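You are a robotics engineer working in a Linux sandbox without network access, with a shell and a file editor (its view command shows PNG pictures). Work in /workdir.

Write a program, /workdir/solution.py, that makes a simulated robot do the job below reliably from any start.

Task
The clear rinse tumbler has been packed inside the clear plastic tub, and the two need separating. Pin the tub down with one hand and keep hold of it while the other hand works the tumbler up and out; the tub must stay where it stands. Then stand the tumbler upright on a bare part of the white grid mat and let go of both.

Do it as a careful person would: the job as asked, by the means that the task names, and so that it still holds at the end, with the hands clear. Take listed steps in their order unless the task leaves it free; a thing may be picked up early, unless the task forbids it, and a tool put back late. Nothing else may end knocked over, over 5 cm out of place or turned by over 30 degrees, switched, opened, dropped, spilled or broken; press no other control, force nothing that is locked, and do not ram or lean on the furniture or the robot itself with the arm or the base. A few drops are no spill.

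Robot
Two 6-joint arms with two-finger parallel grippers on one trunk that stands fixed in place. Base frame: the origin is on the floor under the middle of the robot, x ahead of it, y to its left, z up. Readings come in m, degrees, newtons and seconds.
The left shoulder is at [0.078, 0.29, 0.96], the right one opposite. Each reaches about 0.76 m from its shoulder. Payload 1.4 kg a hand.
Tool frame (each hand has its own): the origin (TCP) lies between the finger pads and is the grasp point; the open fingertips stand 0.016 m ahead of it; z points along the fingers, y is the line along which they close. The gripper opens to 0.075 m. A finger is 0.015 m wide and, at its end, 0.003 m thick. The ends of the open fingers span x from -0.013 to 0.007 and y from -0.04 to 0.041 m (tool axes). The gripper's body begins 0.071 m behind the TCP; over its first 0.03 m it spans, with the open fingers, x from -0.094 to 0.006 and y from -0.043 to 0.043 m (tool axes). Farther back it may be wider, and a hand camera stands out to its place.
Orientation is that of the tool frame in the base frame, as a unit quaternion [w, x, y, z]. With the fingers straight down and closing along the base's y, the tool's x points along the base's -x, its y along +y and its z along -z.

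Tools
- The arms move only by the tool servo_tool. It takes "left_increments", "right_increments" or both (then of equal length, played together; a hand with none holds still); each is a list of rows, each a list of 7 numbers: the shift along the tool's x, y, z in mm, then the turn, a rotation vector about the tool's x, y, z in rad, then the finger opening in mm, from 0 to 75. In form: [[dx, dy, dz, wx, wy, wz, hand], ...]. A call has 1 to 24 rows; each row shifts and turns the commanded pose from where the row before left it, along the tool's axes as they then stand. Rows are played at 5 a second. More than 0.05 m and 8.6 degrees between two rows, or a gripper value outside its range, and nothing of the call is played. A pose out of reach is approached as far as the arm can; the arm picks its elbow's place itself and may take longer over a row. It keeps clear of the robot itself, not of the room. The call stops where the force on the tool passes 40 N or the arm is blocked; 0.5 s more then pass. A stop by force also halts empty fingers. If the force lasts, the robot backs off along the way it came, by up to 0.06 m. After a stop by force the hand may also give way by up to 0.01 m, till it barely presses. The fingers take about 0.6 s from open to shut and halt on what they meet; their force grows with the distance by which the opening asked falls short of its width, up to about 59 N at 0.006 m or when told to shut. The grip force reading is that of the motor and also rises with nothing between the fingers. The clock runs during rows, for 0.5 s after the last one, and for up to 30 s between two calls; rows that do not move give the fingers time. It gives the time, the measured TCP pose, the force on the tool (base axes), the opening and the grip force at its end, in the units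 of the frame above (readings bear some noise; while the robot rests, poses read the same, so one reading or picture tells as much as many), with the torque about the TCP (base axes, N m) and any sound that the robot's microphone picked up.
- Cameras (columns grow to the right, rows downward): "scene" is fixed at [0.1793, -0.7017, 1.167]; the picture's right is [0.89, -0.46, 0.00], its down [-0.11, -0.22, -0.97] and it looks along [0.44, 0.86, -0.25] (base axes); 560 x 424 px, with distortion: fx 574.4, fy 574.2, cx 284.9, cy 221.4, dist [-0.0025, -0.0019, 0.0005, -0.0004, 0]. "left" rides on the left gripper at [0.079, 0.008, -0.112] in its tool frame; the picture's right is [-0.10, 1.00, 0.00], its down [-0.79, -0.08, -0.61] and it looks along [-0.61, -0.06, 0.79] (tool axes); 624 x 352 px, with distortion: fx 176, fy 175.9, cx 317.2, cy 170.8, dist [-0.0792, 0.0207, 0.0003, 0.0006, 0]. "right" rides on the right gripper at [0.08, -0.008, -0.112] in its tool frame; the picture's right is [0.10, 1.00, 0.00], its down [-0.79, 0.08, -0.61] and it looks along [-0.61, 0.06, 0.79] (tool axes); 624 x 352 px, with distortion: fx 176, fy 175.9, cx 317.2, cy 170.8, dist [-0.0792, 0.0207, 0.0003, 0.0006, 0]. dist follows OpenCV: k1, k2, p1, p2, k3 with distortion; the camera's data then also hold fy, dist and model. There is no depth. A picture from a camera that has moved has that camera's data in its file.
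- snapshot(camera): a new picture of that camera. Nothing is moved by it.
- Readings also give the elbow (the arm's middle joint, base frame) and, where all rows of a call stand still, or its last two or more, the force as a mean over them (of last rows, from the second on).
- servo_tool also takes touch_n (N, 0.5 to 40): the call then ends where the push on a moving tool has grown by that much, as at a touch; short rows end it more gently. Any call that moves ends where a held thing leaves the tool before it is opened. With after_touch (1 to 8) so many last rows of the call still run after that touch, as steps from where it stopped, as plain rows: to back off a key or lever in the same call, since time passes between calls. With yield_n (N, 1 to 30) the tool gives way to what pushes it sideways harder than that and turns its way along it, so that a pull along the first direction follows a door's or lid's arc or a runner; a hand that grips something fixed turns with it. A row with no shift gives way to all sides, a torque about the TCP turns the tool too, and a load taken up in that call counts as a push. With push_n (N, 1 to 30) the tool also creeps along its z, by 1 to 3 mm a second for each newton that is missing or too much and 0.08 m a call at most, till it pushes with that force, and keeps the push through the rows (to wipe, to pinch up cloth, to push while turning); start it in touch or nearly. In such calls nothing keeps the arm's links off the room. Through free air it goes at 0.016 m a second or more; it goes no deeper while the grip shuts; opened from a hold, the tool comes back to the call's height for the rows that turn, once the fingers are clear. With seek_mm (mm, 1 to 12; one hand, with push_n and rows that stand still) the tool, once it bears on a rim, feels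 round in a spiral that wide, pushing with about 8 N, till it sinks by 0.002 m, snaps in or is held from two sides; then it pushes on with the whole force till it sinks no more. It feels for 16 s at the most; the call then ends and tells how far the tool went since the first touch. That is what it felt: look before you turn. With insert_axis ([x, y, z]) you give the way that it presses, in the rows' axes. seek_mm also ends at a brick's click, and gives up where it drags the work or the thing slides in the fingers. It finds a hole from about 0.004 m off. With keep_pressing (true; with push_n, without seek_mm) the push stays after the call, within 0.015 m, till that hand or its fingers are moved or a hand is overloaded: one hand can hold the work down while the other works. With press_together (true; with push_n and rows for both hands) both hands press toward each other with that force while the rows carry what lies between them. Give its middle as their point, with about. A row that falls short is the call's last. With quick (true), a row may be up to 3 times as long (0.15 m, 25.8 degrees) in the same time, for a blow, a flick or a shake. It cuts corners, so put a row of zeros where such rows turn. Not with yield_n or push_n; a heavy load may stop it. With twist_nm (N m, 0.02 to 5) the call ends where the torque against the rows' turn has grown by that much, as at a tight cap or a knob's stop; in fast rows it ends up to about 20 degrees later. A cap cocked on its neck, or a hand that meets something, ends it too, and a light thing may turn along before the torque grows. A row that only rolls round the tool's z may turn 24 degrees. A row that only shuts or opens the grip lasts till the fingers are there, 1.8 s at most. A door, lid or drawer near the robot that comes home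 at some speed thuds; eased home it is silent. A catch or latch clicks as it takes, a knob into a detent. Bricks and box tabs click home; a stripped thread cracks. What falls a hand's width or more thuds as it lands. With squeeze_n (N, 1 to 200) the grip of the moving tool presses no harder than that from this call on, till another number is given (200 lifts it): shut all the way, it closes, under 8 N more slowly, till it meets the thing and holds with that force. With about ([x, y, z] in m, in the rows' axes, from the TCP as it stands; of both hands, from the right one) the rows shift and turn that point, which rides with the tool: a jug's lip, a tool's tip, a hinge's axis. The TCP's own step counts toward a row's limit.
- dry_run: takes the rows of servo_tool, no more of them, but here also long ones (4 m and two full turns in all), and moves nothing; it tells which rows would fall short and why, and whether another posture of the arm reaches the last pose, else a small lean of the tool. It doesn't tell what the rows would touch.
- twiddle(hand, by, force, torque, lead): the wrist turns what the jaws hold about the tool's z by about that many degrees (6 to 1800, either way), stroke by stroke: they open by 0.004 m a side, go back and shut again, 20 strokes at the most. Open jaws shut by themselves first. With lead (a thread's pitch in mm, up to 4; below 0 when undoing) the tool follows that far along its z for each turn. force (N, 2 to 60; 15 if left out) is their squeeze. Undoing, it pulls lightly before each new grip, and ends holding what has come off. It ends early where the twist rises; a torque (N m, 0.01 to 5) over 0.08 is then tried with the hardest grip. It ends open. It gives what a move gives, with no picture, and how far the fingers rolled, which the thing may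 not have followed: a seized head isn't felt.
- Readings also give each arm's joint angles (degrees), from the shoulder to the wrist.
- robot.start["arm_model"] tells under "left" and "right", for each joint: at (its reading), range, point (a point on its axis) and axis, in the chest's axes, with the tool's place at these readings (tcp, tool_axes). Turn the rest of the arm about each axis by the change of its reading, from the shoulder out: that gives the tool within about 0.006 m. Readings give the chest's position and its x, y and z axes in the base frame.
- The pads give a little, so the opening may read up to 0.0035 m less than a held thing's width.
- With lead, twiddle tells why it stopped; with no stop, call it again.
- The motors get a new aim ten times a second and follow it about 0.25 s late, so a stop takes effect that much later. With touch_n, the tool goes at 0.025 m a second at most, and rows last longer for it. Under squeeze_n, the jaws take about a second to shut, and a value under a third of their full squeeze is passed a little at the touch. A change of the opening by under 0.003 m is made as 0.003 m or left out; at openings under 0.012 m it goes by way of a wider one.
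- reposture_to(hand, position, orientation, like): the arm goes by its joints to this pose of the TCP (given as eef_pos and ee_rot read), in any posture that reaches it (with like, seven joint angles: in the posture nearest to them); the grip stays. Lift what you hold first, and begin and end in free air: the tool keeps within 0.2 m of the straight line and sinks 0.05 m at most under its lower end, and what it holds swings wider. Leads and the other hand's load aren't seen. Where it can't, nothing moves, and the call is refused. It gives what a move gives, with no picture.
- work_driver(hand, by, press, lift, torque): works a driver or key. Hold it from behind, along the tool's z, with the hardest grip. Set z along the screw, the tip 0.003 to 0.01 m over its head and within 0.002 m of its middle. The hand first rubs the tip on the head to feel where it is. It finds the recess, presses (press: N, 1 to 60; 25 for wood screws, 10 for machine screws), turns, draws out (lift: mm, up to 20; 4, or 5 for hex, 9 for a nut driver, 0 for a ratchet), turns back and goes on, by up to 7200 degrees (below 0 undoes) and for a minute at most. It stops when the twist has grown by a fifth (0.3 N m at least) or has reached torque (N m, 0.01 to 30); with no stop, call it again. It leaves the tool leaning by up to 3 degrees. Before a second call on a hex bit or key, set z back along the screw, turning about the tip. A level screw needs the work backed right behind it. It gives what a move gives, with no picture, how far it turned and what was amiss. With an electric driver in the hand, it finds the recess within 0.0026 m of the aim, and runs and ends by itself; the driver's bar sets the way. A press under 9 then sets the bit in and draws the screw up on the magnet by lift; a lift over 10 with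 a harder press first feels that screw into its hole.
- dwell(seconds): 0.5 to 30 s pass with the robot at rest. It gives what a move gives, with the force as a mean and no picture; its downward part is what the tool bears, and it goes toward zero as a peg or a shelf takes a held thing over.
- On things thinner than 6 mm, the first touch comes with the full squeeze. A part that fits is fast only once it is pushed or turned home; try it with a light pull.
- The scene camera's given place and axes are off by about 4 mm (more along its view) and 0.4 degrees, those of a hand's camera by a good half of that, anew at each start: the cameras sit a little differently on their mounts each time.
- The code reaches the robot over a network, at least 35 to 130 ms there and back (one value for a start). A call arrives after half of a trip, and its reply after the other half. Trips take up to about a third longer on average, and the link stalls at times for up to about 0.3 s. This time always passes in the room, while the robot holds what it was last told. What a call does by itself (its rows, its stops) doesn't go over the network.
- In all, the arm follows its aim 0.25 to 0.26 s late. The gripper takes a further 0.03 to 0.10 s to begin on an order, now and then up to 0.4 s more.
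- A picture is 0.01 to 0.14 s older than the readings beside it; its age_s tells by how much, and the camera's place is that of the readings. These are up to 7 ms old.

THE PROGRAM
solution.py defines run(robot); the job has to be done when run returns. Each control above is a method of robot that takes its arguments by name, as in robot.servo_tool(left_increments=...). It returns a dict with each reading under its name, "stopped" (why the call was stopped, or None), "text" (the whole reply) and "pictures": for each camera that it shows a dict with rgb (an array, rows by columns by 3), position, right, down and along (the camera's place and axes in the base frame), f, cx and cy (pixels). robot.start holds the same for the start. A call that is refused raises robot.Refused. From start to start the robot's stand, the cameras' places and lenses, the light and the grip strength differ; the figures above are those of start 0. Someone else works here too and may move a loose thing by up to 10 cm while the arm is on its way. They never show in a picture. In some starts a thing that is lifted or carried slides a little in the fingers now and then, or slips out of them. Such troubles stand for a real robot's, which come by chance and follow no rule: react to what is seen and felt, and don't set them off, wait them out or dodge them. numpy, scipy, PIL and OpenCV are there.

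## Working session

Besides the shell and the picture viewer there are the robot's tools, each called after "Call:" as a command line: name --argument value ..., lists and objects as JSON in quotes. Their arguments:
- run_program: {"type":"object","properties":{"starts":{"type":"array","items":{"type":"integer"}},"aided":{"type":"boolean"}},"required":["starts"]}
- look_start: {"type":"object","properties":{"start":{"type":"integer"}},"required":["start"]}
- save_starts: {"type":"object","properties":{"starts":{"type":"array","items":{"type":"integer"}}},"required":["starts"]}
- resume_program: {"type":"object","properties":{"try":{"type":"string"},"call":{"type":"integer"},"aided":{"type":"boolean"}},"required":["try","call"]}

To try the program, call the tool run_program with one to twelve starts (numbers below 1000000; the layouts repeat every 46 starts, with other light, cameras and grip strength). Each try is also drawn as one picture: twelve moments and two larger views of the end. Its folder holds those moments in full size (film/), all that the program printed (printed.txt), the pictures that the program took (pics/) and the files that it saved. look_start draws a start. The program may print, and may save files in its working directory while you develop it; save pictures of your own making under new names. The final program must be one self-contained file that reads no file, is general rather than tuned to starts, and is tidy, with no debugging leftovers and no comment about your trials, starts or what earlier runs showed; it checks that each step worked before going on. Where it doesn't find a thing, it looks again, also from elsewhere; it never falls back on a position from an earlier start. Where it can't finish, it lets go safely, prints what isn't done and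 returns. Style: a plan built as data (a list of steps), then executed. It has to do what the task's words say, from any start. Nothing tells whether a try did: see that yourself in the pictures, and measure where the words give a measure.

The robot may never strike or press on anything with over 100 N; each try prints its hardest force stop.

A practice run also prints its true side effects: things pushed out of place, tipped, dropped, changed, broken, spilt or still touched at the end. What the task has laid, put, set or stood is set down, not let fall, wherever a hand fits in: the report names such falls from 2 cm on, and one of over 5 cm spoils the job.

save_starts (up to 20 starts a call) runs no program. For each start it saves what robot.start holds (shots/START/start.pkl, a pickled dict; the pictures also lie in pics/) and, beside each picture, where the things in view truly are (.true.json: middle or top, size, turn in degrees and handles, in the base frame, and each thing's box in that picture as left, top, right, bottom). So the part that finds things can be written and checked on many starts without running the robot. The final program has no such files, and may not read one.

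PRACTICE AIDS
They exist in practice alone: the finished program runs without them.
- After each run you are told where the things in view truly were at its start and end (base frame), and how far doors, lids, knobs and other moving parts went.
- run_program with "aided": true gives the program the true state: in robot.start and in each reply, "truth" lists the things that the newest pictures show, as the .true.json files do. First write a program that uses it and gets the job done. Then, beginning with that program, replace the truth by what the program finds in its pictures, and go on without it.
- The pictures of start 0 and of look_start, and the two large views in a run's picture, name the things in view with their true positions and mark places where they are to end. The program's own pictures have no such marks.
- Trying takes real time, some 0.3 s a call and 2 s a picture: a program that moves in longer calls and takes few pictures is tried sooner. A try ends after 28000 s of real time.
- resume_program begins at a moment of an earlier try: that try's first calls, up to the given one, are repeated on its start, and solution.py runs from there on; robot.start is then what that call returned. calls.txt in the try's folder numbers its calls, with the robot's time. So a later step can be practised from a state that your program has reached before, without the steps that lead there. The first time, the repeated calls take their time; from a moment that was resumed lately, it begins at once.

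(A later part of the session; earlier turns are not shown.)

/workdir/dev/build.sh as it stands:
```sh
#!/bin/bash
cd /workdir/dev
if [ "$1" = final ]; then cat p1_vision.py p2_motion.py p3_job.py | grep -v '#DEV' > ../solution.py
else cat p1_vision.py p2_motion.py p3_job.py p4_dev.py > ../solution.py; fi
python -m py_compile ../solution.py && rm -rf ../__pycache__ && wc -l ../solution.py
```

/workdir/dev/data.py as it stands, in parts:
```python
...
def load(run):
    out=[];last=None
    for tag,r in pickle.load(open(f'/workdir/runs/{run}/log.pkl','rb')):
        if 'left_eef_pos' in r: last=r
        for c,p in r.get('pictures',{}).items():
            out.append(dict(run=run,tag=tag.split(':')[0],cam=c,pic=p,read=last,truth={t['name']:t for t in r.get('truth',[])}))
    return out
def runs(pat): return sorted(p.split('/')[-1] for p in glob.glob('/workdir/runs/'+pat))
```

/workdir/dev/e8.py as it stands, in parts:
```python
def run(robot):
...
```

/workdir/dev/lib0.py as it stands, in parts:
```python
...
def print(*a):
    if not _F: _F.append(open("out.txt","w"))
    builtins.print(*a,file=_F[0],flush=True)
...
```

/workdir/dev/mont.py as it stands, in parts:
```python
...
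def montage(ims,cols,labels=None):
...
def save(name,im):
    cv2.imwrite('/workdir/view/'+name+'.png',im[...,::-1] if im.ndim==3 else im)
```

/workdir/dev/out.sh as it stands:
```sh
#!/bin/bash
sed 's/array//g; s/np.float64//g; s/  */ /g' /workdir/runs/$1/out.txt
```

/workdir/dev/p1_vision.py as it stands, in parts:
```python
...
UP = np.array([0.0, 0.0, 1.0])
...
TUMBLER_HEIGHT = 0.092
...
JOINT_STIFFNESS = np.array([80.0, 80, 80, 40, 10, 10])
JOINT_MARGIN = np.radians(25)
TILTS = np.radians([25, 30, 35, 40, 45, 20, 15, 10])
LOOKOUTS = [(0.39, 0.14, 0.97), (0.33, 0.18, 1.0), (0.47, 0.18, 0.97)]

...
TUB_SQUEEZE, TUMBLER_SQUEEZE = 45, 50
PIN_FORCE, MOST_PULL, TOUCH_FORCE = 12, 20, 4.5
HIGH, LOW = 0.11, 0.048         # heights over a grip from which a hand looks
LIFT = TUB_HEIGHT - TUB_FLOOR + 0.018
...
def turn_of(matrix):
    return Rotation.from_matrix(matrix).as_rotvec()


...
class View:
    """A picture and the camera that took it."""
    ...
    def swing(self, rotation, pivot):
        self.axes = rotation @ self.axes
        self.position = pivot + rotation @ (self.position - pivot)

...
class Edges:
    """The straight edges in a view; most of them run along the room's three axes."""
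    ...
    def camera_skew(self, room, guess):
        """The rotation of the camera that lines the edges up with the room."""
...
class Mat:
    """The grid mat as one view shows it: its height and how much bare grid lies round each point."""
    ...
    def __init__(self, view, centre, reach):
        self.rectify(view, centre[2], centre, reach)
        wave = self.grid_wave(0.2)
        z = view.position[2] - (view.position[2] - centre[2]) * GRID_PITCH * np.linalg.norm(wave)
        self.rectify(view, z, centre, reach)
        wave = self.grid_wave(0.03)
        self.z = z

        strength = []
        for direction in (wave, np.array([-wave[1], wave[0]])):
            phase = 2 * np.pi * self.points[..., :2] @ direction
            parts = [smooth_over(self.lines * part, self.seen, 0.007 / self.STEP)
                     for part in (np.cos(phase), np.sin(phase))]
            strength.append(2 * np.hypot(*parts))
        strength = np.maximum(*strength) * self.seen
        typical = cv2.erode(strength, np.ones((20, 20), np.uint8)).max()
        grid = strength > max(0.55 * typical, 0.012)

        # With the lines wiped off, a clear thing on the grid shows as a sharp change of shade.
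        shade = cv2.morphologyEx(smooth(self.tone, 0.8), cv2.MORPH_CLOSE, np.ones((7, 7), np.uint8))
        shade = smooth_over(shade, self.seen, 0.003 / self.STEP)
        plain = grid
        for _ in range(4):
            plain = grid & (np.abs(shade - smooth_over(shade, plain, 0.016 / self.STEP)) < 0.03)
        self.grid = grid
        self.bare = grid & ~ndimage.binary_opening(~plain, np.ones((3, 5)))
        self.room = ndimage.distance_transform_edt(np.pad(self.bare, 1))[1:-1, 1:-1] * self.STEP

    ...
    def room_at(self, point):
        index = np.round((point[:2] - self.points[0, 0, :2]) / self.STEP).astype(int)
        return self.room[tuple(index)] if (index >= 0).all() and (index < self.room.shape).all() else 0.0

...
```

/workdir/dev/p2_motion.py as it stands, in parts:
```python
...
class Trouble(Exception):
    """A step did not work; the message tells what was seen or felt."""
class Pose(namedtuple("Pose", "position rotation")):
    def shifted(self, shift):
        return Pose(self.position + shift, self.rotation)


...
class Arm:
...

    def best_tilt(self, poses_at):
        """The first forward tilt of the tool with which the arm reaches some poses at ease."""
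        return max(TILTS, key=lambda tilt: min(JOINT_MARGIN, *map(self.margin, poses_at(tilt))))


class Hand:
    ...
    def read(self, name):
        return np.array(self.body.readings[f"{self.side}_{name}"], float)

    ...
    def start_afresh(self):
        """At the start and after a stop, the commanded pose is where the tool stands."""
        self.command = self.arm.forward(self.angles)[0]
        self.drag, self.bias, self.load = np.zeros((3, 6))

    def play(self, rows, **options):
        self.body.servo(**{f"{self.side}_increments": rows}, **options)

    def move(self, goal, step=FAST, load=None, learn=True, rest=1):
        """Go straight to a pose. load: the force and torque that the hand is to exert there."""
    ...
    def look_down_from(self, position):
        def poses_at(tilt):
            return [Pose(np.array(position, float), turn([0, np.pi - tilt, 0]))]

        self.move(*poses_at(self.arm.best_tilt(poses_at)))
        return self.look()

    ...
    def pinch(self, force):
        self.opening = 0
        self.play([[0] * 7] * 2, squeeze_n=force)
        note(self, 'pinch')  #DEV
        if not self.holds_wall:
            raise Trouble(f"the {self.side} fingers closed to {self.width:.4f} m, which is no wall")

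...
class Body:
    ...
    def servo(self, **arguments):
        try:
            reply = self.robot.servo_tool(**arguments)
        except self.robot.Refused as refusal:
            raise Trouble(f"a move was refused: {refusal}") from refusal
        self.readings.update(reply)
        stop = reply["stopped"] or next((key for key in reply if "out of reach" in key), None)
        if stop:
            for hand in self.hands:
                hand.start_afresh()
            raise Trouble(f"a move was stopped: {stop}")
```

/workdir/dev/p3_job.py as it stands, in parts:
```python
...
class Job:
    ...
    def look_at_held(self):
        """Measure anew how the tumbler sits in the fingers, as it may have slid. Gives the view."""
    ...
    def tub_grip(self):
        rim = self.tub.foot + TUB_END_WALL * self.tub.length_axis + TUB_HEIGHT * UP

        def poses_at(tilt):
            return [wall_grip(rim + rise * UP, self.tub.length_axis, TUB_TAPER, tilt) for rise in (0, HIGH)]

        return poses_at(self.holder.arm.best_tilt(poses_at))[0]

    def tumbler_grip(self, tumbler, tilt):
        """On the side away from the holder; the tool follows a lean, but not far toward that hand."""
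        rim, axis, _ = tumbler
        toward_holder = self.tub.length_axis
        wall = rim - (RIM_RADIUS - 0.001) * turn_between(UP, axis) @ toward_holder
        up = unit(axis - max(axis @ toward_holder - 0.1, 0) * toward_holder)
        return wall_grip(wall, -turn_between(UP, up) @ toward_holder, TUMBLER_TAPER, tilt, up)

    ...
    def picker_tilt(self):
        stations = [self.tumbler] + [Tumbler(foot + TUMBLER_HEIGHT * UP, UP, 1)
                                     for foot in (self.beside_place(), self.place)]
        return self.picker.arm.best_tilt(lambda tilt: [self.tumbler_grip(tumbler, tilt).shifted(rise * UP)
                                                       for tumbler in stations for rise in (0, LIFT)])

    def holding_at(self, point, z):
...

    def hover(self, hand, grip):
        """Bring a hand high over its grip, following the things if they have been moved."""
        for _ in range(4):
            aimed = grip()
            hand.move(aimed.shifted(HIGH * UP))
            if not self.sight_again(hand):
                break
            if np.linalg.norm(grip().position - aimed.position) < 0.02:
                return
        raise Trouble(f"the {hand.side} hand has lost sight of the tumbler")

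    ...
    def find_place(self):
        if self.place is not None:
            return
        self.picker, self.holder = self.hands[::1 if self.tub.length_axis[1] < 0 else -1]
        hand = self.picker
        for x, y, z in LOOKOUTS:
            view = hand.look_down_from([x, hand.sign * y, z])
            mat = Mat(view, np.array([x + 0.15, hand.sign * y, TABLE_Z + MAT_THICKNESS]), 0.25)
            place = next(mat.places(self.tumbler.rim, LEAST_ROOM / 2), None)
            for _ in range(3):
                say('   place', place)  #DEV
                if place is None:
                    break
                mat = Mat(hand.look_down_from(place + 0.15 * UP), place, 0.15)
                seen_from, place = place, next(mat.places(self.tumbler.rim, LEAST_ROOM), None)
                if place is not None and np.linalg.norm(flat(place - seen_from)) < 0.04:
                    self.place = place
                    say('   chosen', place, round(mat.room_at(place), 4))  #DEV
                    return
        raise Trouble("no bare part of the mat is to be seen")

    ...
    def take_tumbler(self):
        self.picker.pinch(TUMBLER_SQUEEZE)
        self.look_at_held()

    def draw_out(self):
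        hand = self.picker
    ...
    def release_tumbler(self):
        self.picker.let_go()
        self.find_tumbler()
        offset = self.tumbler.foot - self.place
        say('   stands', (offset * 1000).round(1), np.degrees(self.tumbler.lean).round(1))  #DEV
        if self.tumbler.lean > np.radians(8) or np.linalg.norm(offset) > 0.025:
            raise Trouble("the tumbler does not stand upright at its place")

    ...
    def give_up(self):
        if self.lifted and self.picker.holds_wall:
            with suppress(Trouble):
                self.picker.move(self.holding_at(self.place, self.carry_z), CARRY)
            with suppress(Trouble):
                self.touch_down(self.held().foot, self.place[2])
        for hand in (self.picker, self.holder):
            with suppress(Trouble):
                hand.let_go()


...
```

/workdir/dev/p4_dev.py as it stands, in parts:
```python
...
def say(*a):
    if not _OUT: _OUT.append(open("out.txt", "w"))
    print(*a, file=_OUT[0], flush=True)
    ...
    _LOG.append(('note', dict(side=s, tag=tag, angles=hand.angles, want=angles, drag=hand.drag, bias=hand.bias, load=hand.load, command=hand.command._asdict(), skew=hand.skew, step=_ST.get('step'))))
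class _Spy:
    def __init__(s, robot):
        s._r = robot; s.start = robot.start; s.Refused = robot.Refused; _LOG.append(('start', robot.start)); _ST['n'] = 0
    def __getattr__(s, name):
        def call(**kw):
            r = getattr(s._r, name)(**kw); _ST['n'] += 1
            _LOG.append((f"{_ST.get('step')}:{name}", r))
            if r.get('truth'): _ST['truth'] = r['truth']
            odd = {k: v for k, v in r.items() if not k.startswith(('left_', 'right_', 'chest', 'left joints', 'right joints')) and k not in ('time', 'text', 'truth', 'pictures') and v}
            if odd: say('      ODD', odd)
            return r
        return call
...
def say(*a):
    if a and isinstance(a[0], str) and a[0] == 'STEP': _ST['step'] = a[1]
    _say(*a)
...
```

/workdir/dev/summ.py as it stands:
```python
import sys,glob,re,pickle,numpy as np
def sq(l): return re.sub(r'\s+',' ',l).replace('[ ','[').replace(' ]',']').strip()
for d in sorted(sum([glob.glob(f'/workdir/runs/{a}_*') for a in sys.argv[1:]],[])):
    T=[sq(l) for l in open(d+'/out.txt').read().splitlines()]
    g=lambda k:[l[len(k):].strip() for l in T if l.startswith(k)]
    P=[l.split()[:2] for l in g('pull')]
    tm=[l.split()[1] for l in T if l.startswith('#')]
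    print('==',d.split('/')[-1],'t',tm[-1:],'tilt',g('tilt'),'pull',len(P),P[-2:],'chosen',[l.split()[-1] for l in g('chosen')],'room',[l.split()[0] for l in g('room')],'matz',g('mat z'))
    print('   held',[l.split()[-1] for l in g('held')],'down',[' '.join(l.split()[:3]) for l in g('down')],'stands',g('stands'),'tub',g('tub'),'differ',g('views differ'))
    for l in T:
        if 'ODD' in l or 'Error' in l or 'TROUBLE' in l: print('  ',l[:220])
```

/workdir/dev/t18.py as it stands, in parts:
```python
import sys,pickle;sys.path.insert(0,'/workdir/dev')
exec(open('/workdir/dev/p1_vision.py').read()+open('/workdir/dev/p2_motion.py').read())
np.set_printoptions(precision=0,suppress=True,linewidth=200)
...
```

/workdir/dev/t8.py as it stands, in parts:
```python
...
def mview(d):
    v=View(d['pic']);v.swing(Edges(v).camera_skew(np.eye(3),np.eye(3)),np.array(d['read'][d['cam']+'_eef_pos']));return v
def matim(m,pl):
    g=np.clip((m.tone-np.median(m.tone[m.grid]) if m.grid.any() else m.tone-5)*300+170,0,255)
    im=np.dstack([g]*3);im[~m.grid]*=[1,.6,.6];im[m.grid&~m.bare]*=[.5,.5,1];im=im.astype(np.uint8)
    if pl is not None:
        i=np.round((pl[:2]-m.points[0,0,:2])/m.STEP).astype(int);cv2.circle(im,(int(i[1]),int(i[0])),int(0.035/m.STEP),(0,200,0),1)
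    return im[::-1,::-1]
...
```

View /workdir/view/m.png

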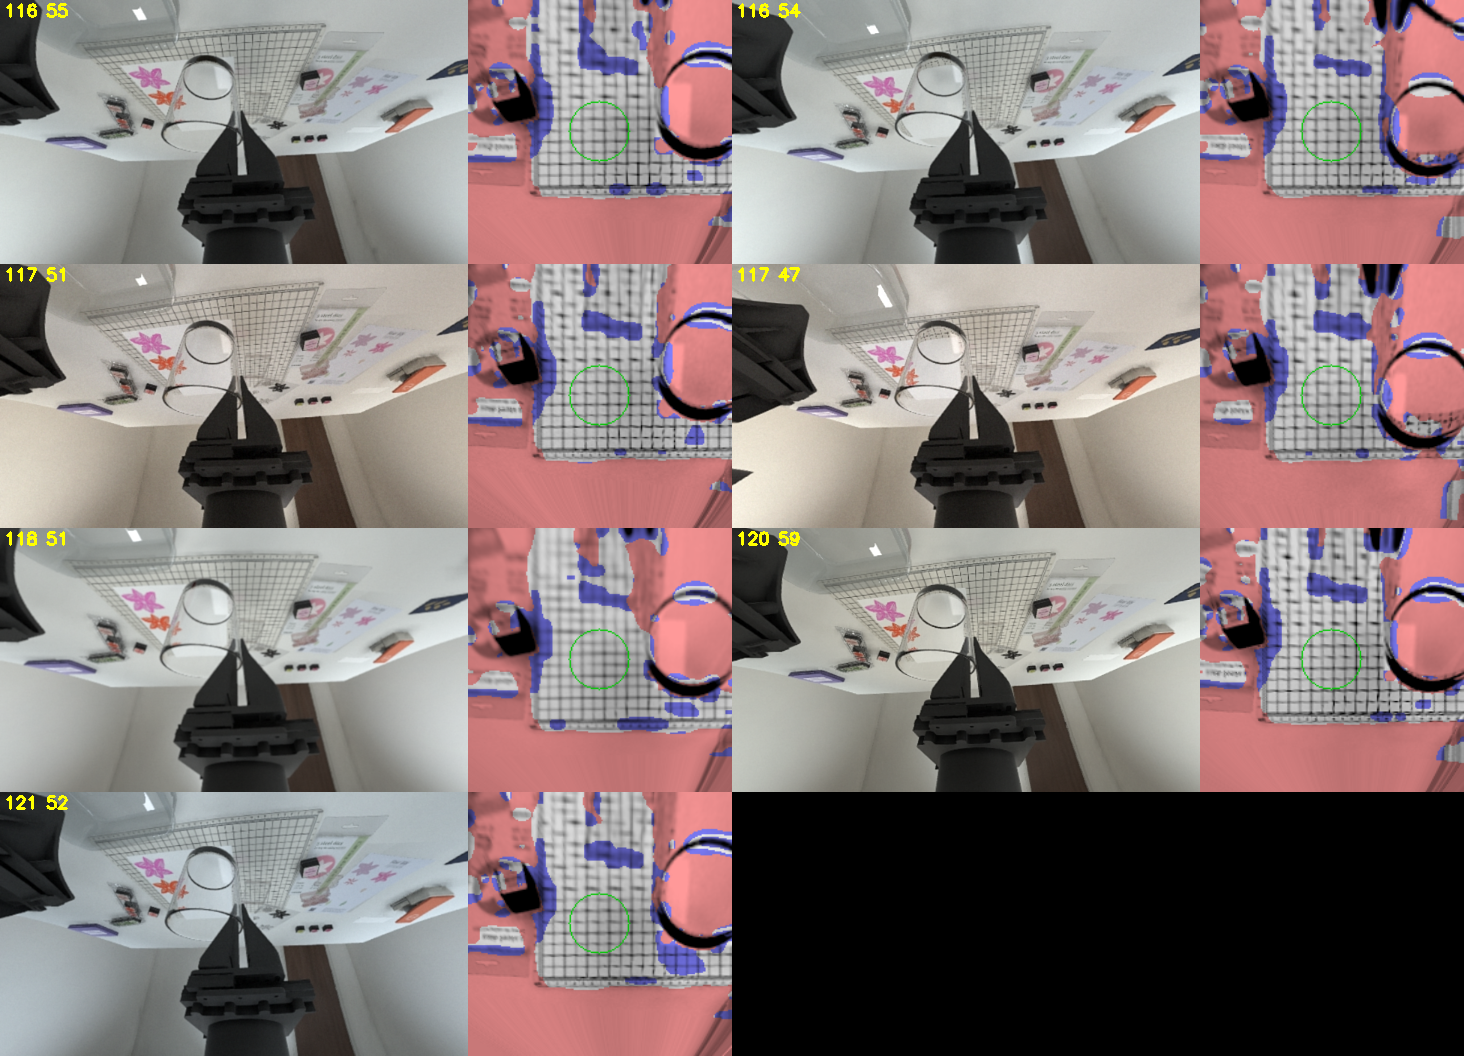

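```bash
cd /workdir; dev/out.sh 020_start117 | grep -E "chosen|room"; cat > dev/t20.py <<'E'
import sys;sys.path.insert(0,'/workdir/dev')
from t8 import *
from multiprocessing import Pool
def one(run):
    rng=np.random.default_rng(0);out=[];ims=[]
    D=load(run);t=np.array(D[0]['truth']['box for scraps']['centre']);k=0
    for d in D:
        if d['tag'].startswith('find a bare'):k+=1
        if d['tag'].startswith('carry') or d['tag'].startswith('find a bare') and d['read']['left_eef_pos'][2]<0.95:
            v=mview(d);c=np.array([t[0]+0.13,t[1]+0.2,0.765]);r=[]
            for j in range(10):
                cc=c+rng.normal(0,1,3)*[0.008,0.008,0.004];m=Mat(v,cc,0.15);r.append(round(m.room_at(c)*1000))
                if r[-1]<42 and not any(x<42 for x in r[:-1]):ims.append(cv2.resize(matim(m,c),(400,400),interpolation=cv2.INTER_NEAREST))
            out.append((run[-3:],d['tag'][:5],min(r),max(r),sum(x<42 for x in r)))
    return out,ims
if __name__=='__main__':
    R=Pool(2).map(one,sum([runs(a+'*') for a in sys.argv[1:]],[]))
    O=sum([r[0] for r in R],[]);print(len(O),[o for o in O if o[2]<46]);ims=sum([r[1] for r in R],[])
    if ims:save('m',montage(ims[:8],4))
E
python dev/t20.py 020 016 017
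```

```text
 chosen [0.5345 0.1645 0.767 ] 0.0568
 room 0.0168 0.766 [0.5015 0.181 0.766 ]
 room 0.0499 0.7674 [0.503 0.1765 0.7674]
27 [('119', 'find ', 41, 43, 1), ('110', 'carry', 34, 36, 10), ('112', 'carry', 38, 38, 10), ('110', 'find ', 39, 40, 10), ('112', 'carry', 40, 42, 5), ('114', 'find ', 43, 45, 0), ('115', 'find ', 45, 47, 0)]
```

View /workdir/view/m.png

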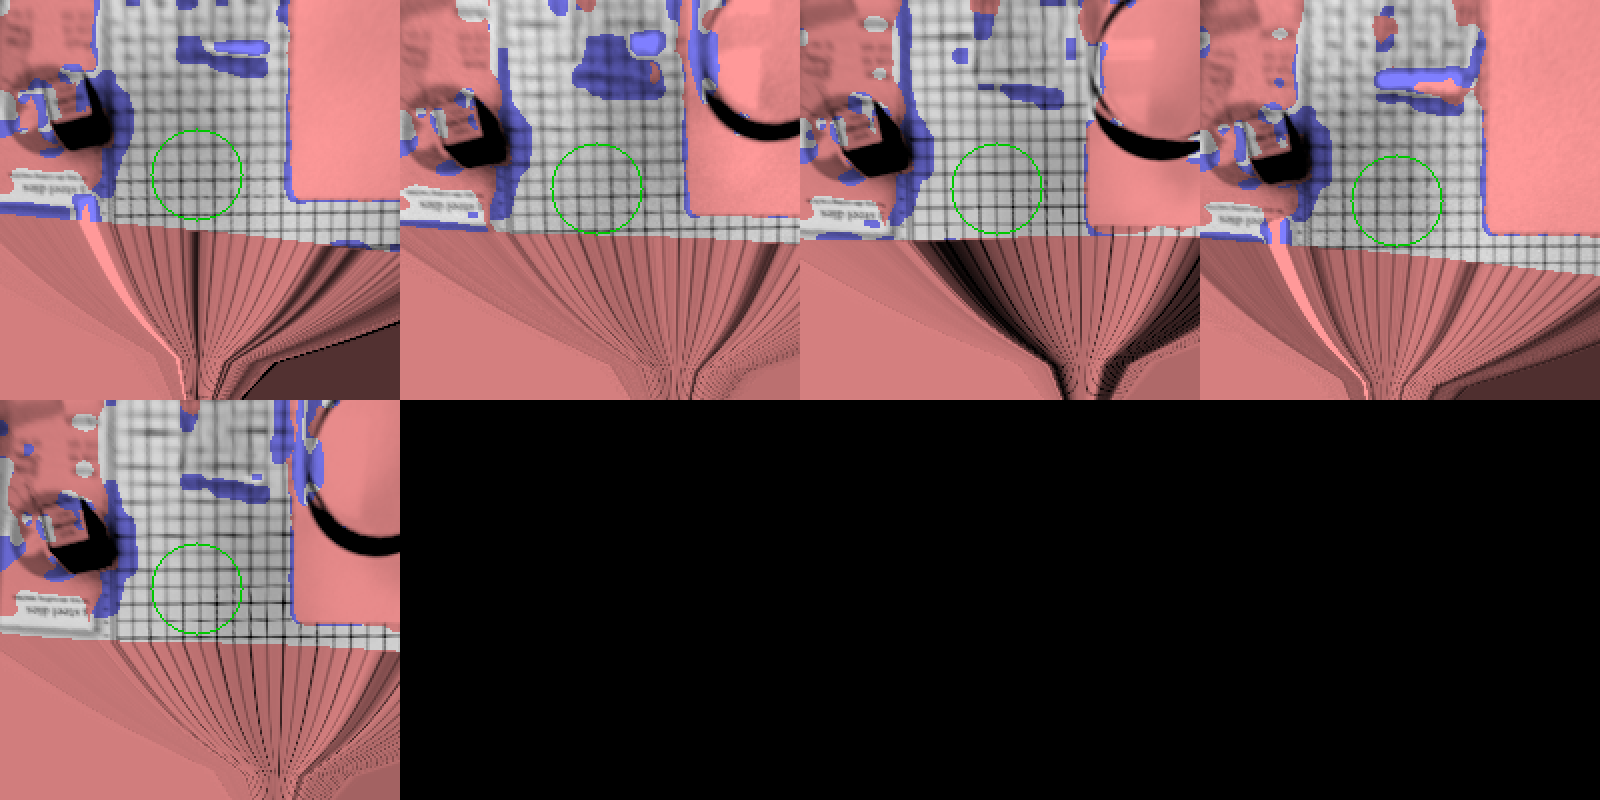

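```bash
cd /workdir; cat > dev/t21.py <<'E'
import sys;sys.path.insert(0,'/workdir/dev')
from t8 import *
L=pickle.load(open('/workdir/runs/020_start117/log.pkl','rb'))
i=[k for k,(t,r) in enumerate(L) if t.startswith('carry') and 'snapshot' in t][0]
skew=[r for t,r in L[i:] if t=='note'][0]['skew'];rd=[r for t,r in L[:i] if 'left_eef_pos' in r][-1]
v=View(L[i][1]['pictures']['left']);v.swing(skew,np.array(rd['left_eef_pos']));c=np.array([0.5345,0.1645,0.767])
print(np.degrees(turn_of(skew)),np.degrees(turn_of(Edges(View(L[i][1]['pictures']['left'])).camera_skew(np.eye(3),np.eye(3)))))
ims=[];rng=np.random.default_rng(0);rr=[]
for j in range(30):
    m=Mat(v,c+(j>0)*rng.normal(0,0.001,3),0.15);rr.append(round(m.room_at(c)*1000))
    if j==0 or rr[-1]<40:ims.append(cv2.resize(matim(m,c),(600,600),interpolation=cv2.INTER_NEAREST))
print(rr);save('m',montage(ims[:2],2))
E
python dev/t21.py
```

```text
[ 1.   0.5 -1.1] [ 1.   0.5 -0.9]
[17, 54, 56, 54, 56, 56, 56, 54, 17, 56, 56, 54, 56, 54, 54, 17, 56, 56, 54, 54, 17, 17, 56, 17, 56, 54, 54, 56, 54, 54]
```

View /workdir/view/m.png

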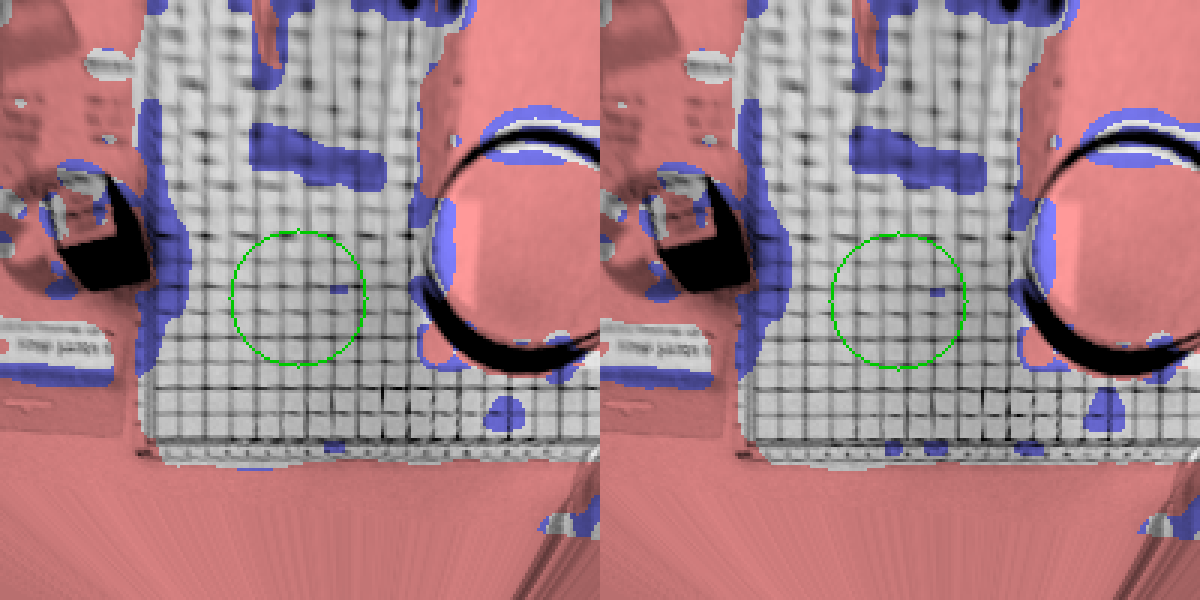

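```bash
cd /workdir; python - <<'E'
p='dev/p1_vision.py';s=open(p).read()
s=s.replace('''        self.grid = grid
        self.bare = grid & ~ndimage.binary_opening(~plain, np.ones((3, 5)))
''','''        self.grid = grid  #DEV
        patches = ndimage.label(ndimage.binary_opening(~plain, np.ones((3, 5))))[0]
        self.bare = grid & ((patches == 0) | (np.bincount(patches.ravel())[patches] * self.STEP ** 2 < 1e-4))
''')
s=s.replace('''JOINT_MARGIN = np.radians(25)
TILTS = np.radians([25, 30, 35, 40, 45, 20, 15, 10])
''','''JOINT_MARGIN = np.radians(16)

# Forward tilts of the tool, the best first. Unlike tilts keep the two wrists apart.
LOOKING_TILTS = np.radians([25, 30, 35, 40, 45, 20, 15])
PICKING_TILTS = np.radians([32, 36, 40, 44, 26, 20])
HOLDING_TILTS = np.radians([7, 10, 13, 16, 20, 25, 30])
''')
s=s.replace("HIGH, LOW = 0.11, 0.048 ","HIGH, LOW = 0.10, 0.048 ")
open(p,'w').write(s)

p='dev/p2_motion.py';s=open(p).read()
s=s.replace('''    def best_tilt(self, poses_at):
        """The first forward tilt of the tool with which the arm reaches some poses at ease."""
        return max(TILTS,''','''    def best_tilt(self, tilts, poses_at):
        """The first of the tool's tilts with which the arm reaches some poses at ease."""
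        return max(tilts,''')
s=s.replace("self.arm.best_tilt(poses_at)","self.arm.best_tilt(LOOKING_TILTS, poses_at)")
s=s.replace('''        self.body.servo(**{f"{self.side}_increments": rows}, **options)
''','''        reply = self.body.servo(**{f"{self.side}_increments": rows}, **options)
        for key, why in reply.items():
            if "out of reach" in key:
                self.start_afresh()
                raise Trouble(f"the {self.side} hand fell short in {why}")
''')
s=s.replace('''        stop = reply["stopped"] or next((key for key in reply if "out of reach" in key), None)
        if stop:
            for hand in self.hands:
                hand.start_afresh()
            raise Trouble(f"a move was stopped: {stop}")
''','''        if reply["stopped"]:
            for hand in self.hands:
                hand.start_afresh()
            raise Trouble(reply["stopped"])
        return reply
''')
open(p,'w').write(s)

p='dev/p3_job.py';s=open(p).read()
s=s.replace("self.holder.arm.best_tilt(poses_at)","self.holder.arm.best_tilt(HOLDING_TILTS, poses_at)")
s=s.replace('''        return self.picker.arm.best_tilt(lambda tilt: [self.tumbler_grip(tumbler, tilt).shifted(rise * UP)
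                                                       for tumbler in stations for rise in (0, LIFT)])
''','''        return self.picker.arm.best_tilt(PICKING_TILTS, lambda tilt: [
            self.tumbler_grip(tumbler, tilt).shifted(rise * UP) for tumbler in stations for rise in (0, HIGH)])
''')
s=s.replace('''        for _ in range(4):
            aimed = grip()
''','''        for _ in range(4):
            if hand is self.picker:
                self.make_room()
            aimed = grip()
''')
s=s.replace('''    def hover(self, hand, grip):''','''    def make_room(self):
        if not self.holder.holds_wall:
            self.holder.move(self.tub_grip().shifted(0.1 * self.tub.length_axis + HIGH * UP))

    def hover(self, hand, grip):''')
s=s.replace('''            for hand in self.hands:
                if not hand.holds_wall and''','''            for hand in (self.picker, self.holder):
                if not hand.holds_wall and''')
s=s.replace("hand.look_down_from(place + 0.15 * UP)","hand.look_down_from(place + [-0.04, 0, 0.15])")
s=s.replace('''        offset = self.tumbler.foot - self.place
''','''        offset = self.tumbler.rim - TUMBLER_HEIGHT * UP - self.place
''')
s=s.replace("np.radians(8) or np.linalg.norm(offset) > 0.025","np.radians(10) or np.linalg.norm(offset) > 0.02")
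s=s.replace('''        self.picker.pinch(TUMBLER_SQUEEZE)
''','''        self.picker.pinch(TUMBLER_SQUEEZE)
        _gap(self)  #DEV
''')
s=s.replace('''        self.look_at_held()
        self.freed = True
''','''        _gap(self)  #DEV
        self.look_at_held()
        self.freed = True
''')
open(p,'w').write(s)

p='dev/p4_dev.py';s=open(p).read()
s=s.replace("class _Spy:",'''def _gap(job):
    import re
    h = job.picker; d = (1000 * h.command.rotation.T @ (0.003 * job.tub.length_axis)).tolist()
    t = h.body.robot._r.dry_run(**{h.side + '_increments': [d + [0, 0, 0, 0]] * 24})['text']
    m = [int(x) for x in re.findall(r'row (\\d+): ', t)]
    say('   gap', 3 * min(m) if m else 99)
class _Spy:''')
open(p,'w').write(s)
s=open('dev/summ.py').read()
s=s.replace("'tilt',g('tilt'),","'tilt',g('tilt'),'gap',g('gap'),").replace("if 'ODD' in l or","if 'sound' in l and 'ODD' in l or")
s=s.replace("    print('==',","    print=lambda *a:sys.stdout.write(' '.join(map(str,a)).replace(\"'\",'')+'\\n')\n    print('==',")
open('dev/summ.py','w').write(s)
E
dev/build.sh; python dev/t21.py
```

```text
1071 ../solution.py
[ 1.   0.5 -1.1] [ 1.   0.5 -0.9]
[56, 54, 56, 54, 56, 56, 56, 54, 55, 56, 56, 54, 56, 54, 54, 56, 56, 56, 54, 54, 54, 54, 56, 55, 56, 54, 54, 56, 54, 54]
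```

Call:
run_program --starts '[119,117,122,123,124,125,126,127]'

```text
start 119: the program ran to its end; ended at 99 s after 59 calls; force stops 0; side effects: none; picture: runs/025_start119/film.png
truly, at the start (base frame, m): box for scraps middle [0.445, -0.08, 0.79], turned 90.0 degrees; brush glass middle [0.445, -0.055, 0.811], turned 90.0 degrees; grid mat middle [0.654, -0.001, 0.761], turned 90.0 degrees; lid middle [0.37, -0.32, 0.773], turned 90.0 degrees; lid of the blush ink cube middle [0.646, -0.257, 0.776], turned 60.0 degrees; lid of the pale pink ink cube middle [0.603, 0.21, 0.778], turned 102.0 degrees; blush ink cube middle [0.646, -0.257, 0.77], turned 60.0 degrees; pale pink ink cube middle [0.603, 0.21, 0.772], turned 102.0 degrees
truly, at the end (base frame, m): box for scraps middle [0.448, -0.082, 0.79], turned 90.0 degrees; brush glass middle [0.565, 0.121, 0.808], turned 89.0 degrees; grid mat middle [0.654, -0.001, 0.761], turned 90.0 degrees; lid of the pale pink ink cube middle [0.603, 0.21, 0.778], turned 102.0 degrees; pale pink ink cube middle [0.603, 0.21, 0.772], turned 102.0 degrees; lid middle [0.37, -0.32, 0.773], turned 90.0 degrees; sealed pack of lily dies middle [0.613, 0.246, 0.762], turned 86.0 degrees; oblong acrylic block middle [0.688, 0.102, 0.767], turned 82.0 degrees; solid lily stamp middle [0.655, 0.278, 0.763], turned 22.0 degrees; lid of the blush ink cube middle [0.646, -0.257, 0.776], turned 60.0 degrees; blush ink cube middle [0.646, -0.257, 0.77], turned 60.0 degrees; lily shading stamp middle [0.722, 0.27, 0.775], turned -66.0 degrees; square acrylic block middle [0.721, 0.27, 0.768], turned 114.0 degrees; long border stamp middle [0.762, 0.156, 0.765], turned 62.0 degrees; bud cluster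 stamp middle [0.782, 0.143, 0.764], turned 62.0 degrees; short border stamp middle [0.78, 0.112, 0.764], turned 152.0 degrees
truly, parts that move: lid of the clear case of red inks turns from 0 (shut) to 150 (open) degrees: -0 at the start, -0 to -0 on the way, -0 at the end
The tumbler stands on the mat and the tub is where it stood.

start 117: the program ran to its end; ended at 103 s after 60 calls; force stops 0; side effects: none; picture: runs/025_start117/film.png
truly, at the start (base frame, m): box for scraps middle [0.395, -0.03, 0.79], turned 90.0 degrees; brush glass middle [0.395, -0.005, 0.811], turned 90.0 degrees; grid mat middle [0.604, 0.05, 0.761], turned 90.0 degrees; lid middle [0.32, -0.27, 0.773], turned 90.0 degrees; lid of the pale pink ink cube middle [0.553, 0.26, 0.778], turned 102.0 degrees; pale pink ink cube middle [0.553, 0.26, 0.772], turned 102.0 degrees; lid of the blush ink cube middle [0.596, -0.206, 0.776], turned 60.0 degrees; blush ink cube middle [0.596, -0.206, 0.77], turned 60.0 degrees; sealed pack of lily dies middle [0.563, 0.297, 0.762], turned 86.0 degrees; bar magnet middle [0.442, -0.461, 0.769], turned 90.0 degrees; lid of the clear case of red inks middle [0.639, -0.231, 0.781], turned to -0.0 degrees (shut 0.0, open 150.0); oblong acrylic block middle [0.638, 0.152, 0.767], turned 83.0 degrees; clear case of red inks middle [0.631, -0.226, 0.766], turned 60.0 degrees; solid lily stamp middle [0.604, 0.328, 0.763], turned 22.0 degrees; lid of the vermilion ink cube middle [0.656, -0.241, 0.776], turned 150.0 degrees; vermilion ink cube middle [0.656, -0.241, 0.77], turned 150.0 degrees
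truly, at the end (base frame, m): box for scraps middle [0.401, -0.034, 0.79], turned 89.0 degrees; brush glass middle [0.503, 0.165, 0.808], turned 78.0 degrees; grid mat middle [0.604, 0.05, 0.761], turned 90.0 degrees; lid of the pale pink ink cube middle [0.553, 0.26, 0.778], turned 102.0 degrees; pale pink ink cube middle [0.553, 0.26, 0.772], turned 102.0 degrees; lid middle [0.32, -0.27, 0.773], turned 90.0 degrees; sealed pack of lily dies middle [0.563, 0.297, 0.762], turned 86.0 degrees; oblong acrylic block middle [0.638, 0.152, 0.767], turned 83.0 degrees; solid lily stamp middle [0.605, 0.328, 0.763], turned 22.0 degrees; lid of the blush ink cube middle [0.596, -0.206, 0.776], turned 60.0 degrees; blush ink cube middle [0.596, -0.206, 0.77], turned 60.0 degrees; lily shading stamp middle [0.671, 0.32, 0.775], turned -66.0 degrees; square acrylic block middle [0.671, 0.32, 0.768], turned 114.0 degrees; long border stamp middle [0.712, 0.206, 0.765], turned 62.0 degrees; lid of the clear case of red inks middle [0.639, -0.231, 0.781], turned to -0.0 degrees (shut 0.0, open 150.0); clear case of red inks middle [0.631, -0.226, 0.766], turned 60.0 degrees
truly, parts that move: lid of the clear case of red inks turns from 0 (shut) to 150 (open) degrees: -0 at the start, -0 to -0 on the way, -0 at the end; clear door of the stamping platform turns from 0 (shut) to 170 (open) degrees: -0.3 at the start, -0.3 to -0.3 on the way, -0.3 at the end
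The tumbler stands on the mat and the tub is where it stood.

start 122: the program ran to its end; ended at 105 s after 61 calls; force stops 0; side effects: none; picture: runs/025_start122/film.png
truly, at the start (base frame, m): box for scraps middle [0.445, -0.08, 0.79], turned 90.0 degrees; brush glass middle [0.445, -0.055, 0.811], turned 90.0 degrees; grid mat middle [0.654, 0.0, 0.761], turned 90.0 degrees; lid middle [0.37, -0.32, 0.773], turned 90.0 degrees; bar magnet middle [0.492, -0.511, 0.769], turned 90.0 degrees; clear door of the stamping platform middle [0.525, -0.531, 0.773], turned to -0.3 degrees (shut 0.0, open 170.0); stamping platform middle [0.525, -0.539, 0.768], turned 90.0 degrees; white card panel middle [0.553, -0.51, 0.768], its own corners [[0.624, -0.564, 0.768], [0.623, -0.456, 0.768], [0.483, -0.457, 0.768], [0.484, -0.565, 0.768]], 100% lying open; lid of the lemon ink cube middle [0.525, -0.68, 0.776], turned 178.0 degrees; lid of the pale pink ink cube middle [0.603, 0.21, 0.778], turned 102.0 degrees; pale pink ink cube middle [0.603, 0.21, 0.772], turned 102.0 degrees; lid of the amber ink cube middle [0.559, -0.681, 0.776], turned 178.0 degrees
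truly, at the end (base frame, m): box for scraps middle [0.447, -0.077, 0.79], turned 89.0 degrees; brush glass middle [0.563, 0.118, 0.808], turned 89.0 degrees; grid mat middle [0.654, 0.0, 0.761], turned 90.0 degrees; lid of the pale pink ink cube middle [0.603, 0.21, 0.778], turned 102.0 degrees; pale pink ink cube middle [0.603, 0.21, 0.772], turned 102.0 degrees; lid middle [0.37, -0.32, 0.773], turned 90.0 degrees; sealed pack of lily dies middle [0.613, 0.247, 0.762], turned 86.0 degrees; oblong acrylic block middle [0.688, 0.102, 0.767], turned 83.0 degrees; solid lily stamp middle [0.655, 0.278, 0.763], turned 22.0 degrees; lid of the blush ink cube middle [0.646, -0.256, 0.776], turned 60.0 degrees; blush ink cube middle [0.646, -0.256, 0.77], turned 60.0 degrees; lily shading stamp middle [0.721, 0.27, 0.775], turned -66.0 degrees; square acrylic block middle [0.721, 0.27, 0.768], turned 114.0 degrees; long border stamp middle [0.762, 0.156, 0.765], turned 62.0 degrees; bud cluster stamp middle [0.782, 0.143, 0.764], turned 62.0 degrees; sheet of card with two stamped lilies middle [0.686, -0.054, 0.762], its own corners [[0.824, -0.165, 0.762], [0.827, 0.051, 0.762], [0.548, 0.056, 0.762], [0.544, -0.16, 0.762]], 100% lying open
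truly, parts that move: clear door of the stamping platform turns from 0 (shut) to 170 (open) degrees: -0.3 at the start, -0.3 to -0.3 on the way, -0.3 at the end; lid of the clear case of red inks turns from 0 (shut) to 150 (open) degrees: -0 at the start, -0 to -0 on the way, -0 at the end
The tumbler stands on the mat and the tub is where it stood.

start 123: the program ran to its end; ended at 104 s after 61 calls; force stops 0; side effects: none; picture: runs/025_start123/film.png
truly, at the start (base frame, m): box for scraps middle [0.445, -0.03, 0.79], turned 90.0 degrees; brush glass middle [0.445, -0.005, 0.811], turned 90.0 degrees; grid mat middle [0.654, 0.05, 0.761], turned 90.0 degrees; lid middle [0.37, -0.27, 0.773], turned 90.0 degrees; lid of the blush ink cube middle [0.646, -0.206, 0.776], turned 60.0 degrees; blush ink cube middle [0.646, -0.206, 0.77], turned 60.0 degrees; lid of the pale pink ink cube middle [0.603, 0.26, 0.778], turned 102.0 degrees; bar magnet middle [0.492, -0.461, 0.769], turned 90.0 degrees; pale pink ink cube middle [0.603, 0.26, 0.772], turned 102.0 degrees
truly, at the end (base frame, m): box for scraps middle [0.447, -0.033, 0.79], turned 88.0 degrees; brush glass middle [0.555, 0.166, 0.808], turned 84.0 degrees; grid mat middle [0.654, 0.05, 0.761], turned 90.0 degrees; lid of the pale pink ink cube middle [0.603, 0.26, 0.778], turned 102.0 degrees; pale pink ink cube middle [0.603, 0.26, 0.772], turned 102.0 degrees; sealed pack of lily dies middle [0.613, 0.297, 0.762], turned 86.0 degrees; lid middle [0.37, -0.27, 0.773], turned 90.0 degrees; oblong acrylic block middle [0.688, 0.152, 0.767], turned 83.0 degrees; solid lily stamp middle [0.655, 0.328, 0.763], turned 22.0 degrees; lid of the blush ink cube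 middle [0.646, -0.206, 0.776], turned 60.0 degrees; lily shading stamp middle [0.721, 0.32, 0.775], turned -66.0 degrees; square acrylic block middle [0.721, 0.32, 0.768], turned 114.0 degrees; blush ink cube middle [0.646, -0.206, 0.77], turned 60.0 degrees; long border stamp middle [0.762, 0.206, 0.765], turned 62.0 degrees; bud cluster stamp middle [0.782, 0.193, 0.764], turned 62.0 degrees; short border stamp middle [0.78, 0.162, 0.764], turned 152.0 degrees
truly, parts that move: lid of the clear case of red inks turns from 0 (shut) to 150 (open) degrees: -0 at the start, -0 to -0 on the way, -0 at the end; clear door of the stamping platform turns from 0 (shut) to 170 (open) degrees: -0.3 at the start, -0.3 to -0.3 on the way, -0.3 at the end
The tumbler stands on the mat and the tub is where it stood.

start 124: the program ran to its end; ended at 93 s after 56 calls; force stops 0; side effects: none; picture: runs/025_start124/film.png
truly, at the start (base frame, m): box for scraps middle [0.445, -0.08, 0.79], turned 90.0 degrees; brush glass middle [0.445, -0.055, 0.811], turned 90.0 degrees; grid mat middle [0.654, -0.001, 0.761], turned 90.0 degrees; lid middle [0.37, -0.32, 0.773], turned 90.0 degrees; lid of the blush ink cube middle [0.646, -0.257, 0.776], turned 60.0 degrees; lid of the pale pink ink cube middle [0.603, 0.21, 0.778], turned 102.0 degrees; blush ink cube middle [0.646, -0.257, 0.77], turned 60.0 degrees; pale pink ink cube middle [0.603, 0.21, 0.772], turned 102.0 degrees
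truly, at the end (base frame, m): box for scraps middle [0.445, -0.08, 0.79], turned 91.0 degrees; brush glass middle [0.558, 0.116, 0.808], turned 95.0 degrees; grid mat middle [0.654, -0.001, 0.761], turned 90.0 degrees; lid of the pale pink ink cube middle [0.603, 0.21, 0.778], turned 102.0 degrees; pale pink ink cube middle [0.603, 0.21, 0.772], turned 102.0 degrees; sealed pack of lily dies middle [0.613, 0.246, 0.762], turned 86.0 degrees; lid middle [0.37, -0.32, 0.773], turned 90.0 degrees; oblong acrylic block middle [0.688, 0.102, 0.767], turned 82.0 degrees; solid lily stamp middle [0.655, 0.278, 0.763], turned 22.0 degrees; lid of the blush ink cube middle [0.646, -0.257, 0.776], turned 60.0 degrees; lily shading stamp middle [0.721, 0.27, 0.775], turned -66.0 degrees; square acrylic block middle [0.721, 0.27, 0.768], turned 114.0 degrees; blush ink cube middle [0.646, -0.257, 0.77], turned 60.0 degrees; long border stamp middle [0.762, 0.156, 0.765], turned 62.0 degrees; bud cluster stamp middle [0.782, 0.143, 0.764], turned 62.0 degrees; short border stamp middle [0.78, 0.112, 0.764], turned 152.0 degrees
truly, parts that move: lid of the clear case of red inks turns from 0 (shut) to 150 (open) degrees: -0 at the start, -0 to -0 on the way, -0 at the end
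The tumbler stands on the mat and the tub is where it stood.

start 125: the program ran to its end; ended at 104 s after 61 calls; force stops 0; side effects: none; picture: runs/025_start125/film.png
truly, at the start (base frame, m): box for scraps middle [0.445, -0.03, 0.79], turned 90.0 degrees; brush glass middle [0.445, -0.005, 0.811], turned 90.0 degrees; grid mat middle [0.654, 0.049, 0.761], turned 90.0 degrees; lid middle [0.37, -0.27, 0.773], turned 90.0 degrees; lid of the pale pink ink cube middle [0.603, 0.26, 0.778], turned 102.0 degrees; pale pink ink cube middle [0.603, 0.26, 0.772], turned 102.0 degrees; sealed pack of lily dies middle [0.613, 0.296, 0.762], turned 86.0 degrees
truly, at the end (base frame, m): box for scraps middle [0.442, -0.033, 0.79], turned 95.0 degrees; brush glass middle [0.57, 0.17, 0.808], turned 99.0 degrees; grid mat middle [0.654, 0.049, 0.761], turned 90.0 degrees; lid of the pale pink ink cube middle [0.603, 0.26, 0.778], turned 102.0 degrees; pale pink ink cube middle [0.603, 0.26, 0.772], turned 102.0 degrees; sealed pack of lily dies middle [0.613, 0.296, 0.762], turned 86.0 degrees; lid middle [0.37, -0.27, 0.773], turned 90.0 degrees; oblong acrylic block middle [0.688, 0.152, 0.767], turned 82.0 degrees; solid lily stamp middle [0.655, 0.328, 0.763], turned 22.0 degrees; lily shading stamp middle [0.722, 0.32, 0.775], turned -66.0 degrees; square acrylic block middle [0.721, 0.32, 0.768], turned 114.0 degrees; lid of the blush ink cube middle [0.646, -0.207, 0.776], turned 60.0 degrees; blush ink cube middle [0.646, -0.207, 0.77], turned 60.0 degrees; long border stamp middle [0.762, 0.206, 0.765], turned 62.0 degrees; bud cluster stamp middle [0.782, 0.193, 0.764], turned 62.0 degrees; short border stamp middle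 [0.78, 0.162, 0.764], turned 152.0 degrees
truly, parts that move: lid of the clear case of red inks turns from 0 (shut) to 150 (open) degrees: -0 at the start, -0 to -0 on the way, -0 at the end; clear door of the stamping platform turns from 0 (shut) to 170 (open) degrees: -0.3 at the start, -0.3 to -0.3 on the way, -0.3 at the end
The tumbler stands on the mat and the tub is where it stood.

start 126: the program ran to its end; ended at 96 s after 59 calls; force stops 0; side effects: none; picture: runs/025_start126/film.png
truly, at the start (base frame, m): box for scraps middle [0.445, -0.08, 0.79], turned 90.0 degrees; brush glass middle [0.445, -0.055, 0.811], turned 90.0 degrees; grid mat middle [0.654, -0.001, 0.761], turned 90.0 degrees; lid middle [0.37, -0.32, 0.773], turned 90.0 degrees; lid of the pale pink ink cube middle [0.603, 0.21, 0.778], turned 102.0 degrees; lid of the blush ink cube middle [0.646, -0.257, 0.776], turned 60.0 degrees; pale pink ink cube middle [0.603, 0.21, 0.772], turned 102.0 degrees; blush ink cube middle [0.646, -0.257, 0.77], turned 60.0 degrees
truly, at the end (base frame, m): box for scraps middle [0.447, -0.081, 0.79], turned 90.0 degrees; brush glass middle [0.56, 0.12, 0.808], turned 88.0 degrees; grid mat middle [0.654, -0.001, 0.761], turned 90.0 degrees; lid of the pale pink ink cube middle [0.603, 0.21, 0.778], turned 102.0 degrees; pale pink ink cube middle [0.603, 0.21, 0.772], turned 102.0 degrees; lid middle [0.37, -0.32, 0.773], turned 90.0 degrees; sealed pack of lily dies middle [0.613, 0.246, 0.762], turned 86.0 degrees; oblong acrylic block middle [0.688, 0.102, 0.767], turned 82.0 degrees; solid lily stamp middle [0.655, 0.278, 0.763], turned 22.0 degrees; lid of the blush ink cube middle [0.646, -0.257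, 0.776], turned 60.0 degrees; blush ink cube middle [0.646, -0.257, 0.77], turned 60.0 degrees; lily shading stamp middle [0.722, 0.27, 0.775], turned -66.0 degrees; square acrylic block middle [0.721, 0.27, 0.768], turned 114.0 degrees; long border stamp middle [0.762, 0.156, 0.765], turned 62.0 degrees; bud cluster stamp middle [0.782, 0.143, 0.764], turned 62.0 degrees; short border stamp middle [0.78, 0.112, 0.764], turned 152.0 degrees
truly, parts that move: lid of the clear case of red inks turns from 0 (shut) to 150 (open) degrees: -0 at the start, -0 to -0 on the way, -0 at the end; clear door of the stamping platform turns from 0 (shut) to 170 (open) degrees: -0.3 at the start, -0.3 to -0.3 on the way, -0.3 at the end
The tumbler stands on the mat and the tub is where it stood.

start 127: the program ran to its end; ended at 109 s after 61 calls; force stops 0; side effects: none; picture: runs/025_start127/film.png
truly, at the start (base frame, m): box for scraps middle [0.445, -0.03, 0.79], turned 90.0 degrees; brush glass middle [0.445, -0.005, 0.811], turned 90.0 degrees; grid mat middle [0.654, 0.049, 0.761], turned 90.0 degrees; lid middle [0.37, -0.27, 0.773], turned 90.0 degrees; lid of the pale pink ink cube middle [0.603, 0.26, 0.778], turned 102.0 degrees; pale pink ink cube middle [0.603, 0.26, 0.772], turned 102.0 degrees; sealed pack of lily dies middle [0.613, 0.296, 0.762], turned 86.0 degrees
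truly, at the end (base frame, m): box for scraps middle [0.455, -0.033, 0.79], turned 87.0 degrees; brush glass middle [0.564, 0.165, 0.808], turned 80.0 degrees; grid mat middle [0.654, 0.049, 0.761], turned 90.0 degrees; lid of the pale pink ink cube middle [0.603, 0.26, 0.778], turned 102.0 degrees; pale pink ink cube middle [0.603, 0.26, 0.772], turned 102.0 degrees; lid middle [0.37, -0.27, 0.773], turned 90.0 degrees; sealed pack of lily dies middle [0.613, 0.296, 0.762], turned 86.0 degrees; oblong acrylic block middle [0.688, 0.152, 0.767], turned 82.0 degrees; solid lily stamp middle [0.655, 0.328, 0.763], turned 22.0 degrees; lid of the blush ink cube middle [0.646, -0.207, 0.776], turned 60.0 degrees; blush ink cube middle [0.646, -0.207, 0.77], turned 60.0 degrees; lily shading stamp middle [0.722, 0.32, 0.775], turned -66.0 degrees; square acrylic block middle [0.721, 0.32, 0.768], turned 114.0 degrees; long border stamp middle [0.762, 0.206, 0.765], turned 62.0 degrees; lid of the clear case of red inks middle [0.689, -0.231, 0.781], turned to -0.0 degrees (shut 0.0, open 150.0); clear case of red inks middle [0.681, -0.226, 0.766], turned 60.0 degrees
truly, parts that move: lid of the clear case of red inks turns from 0 (shut) to 150 (open) degrees: -0 at the start, -0 to -0 on the way, -0 at the end
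The tumbler stands on the mat and the tub is where it stood.
```

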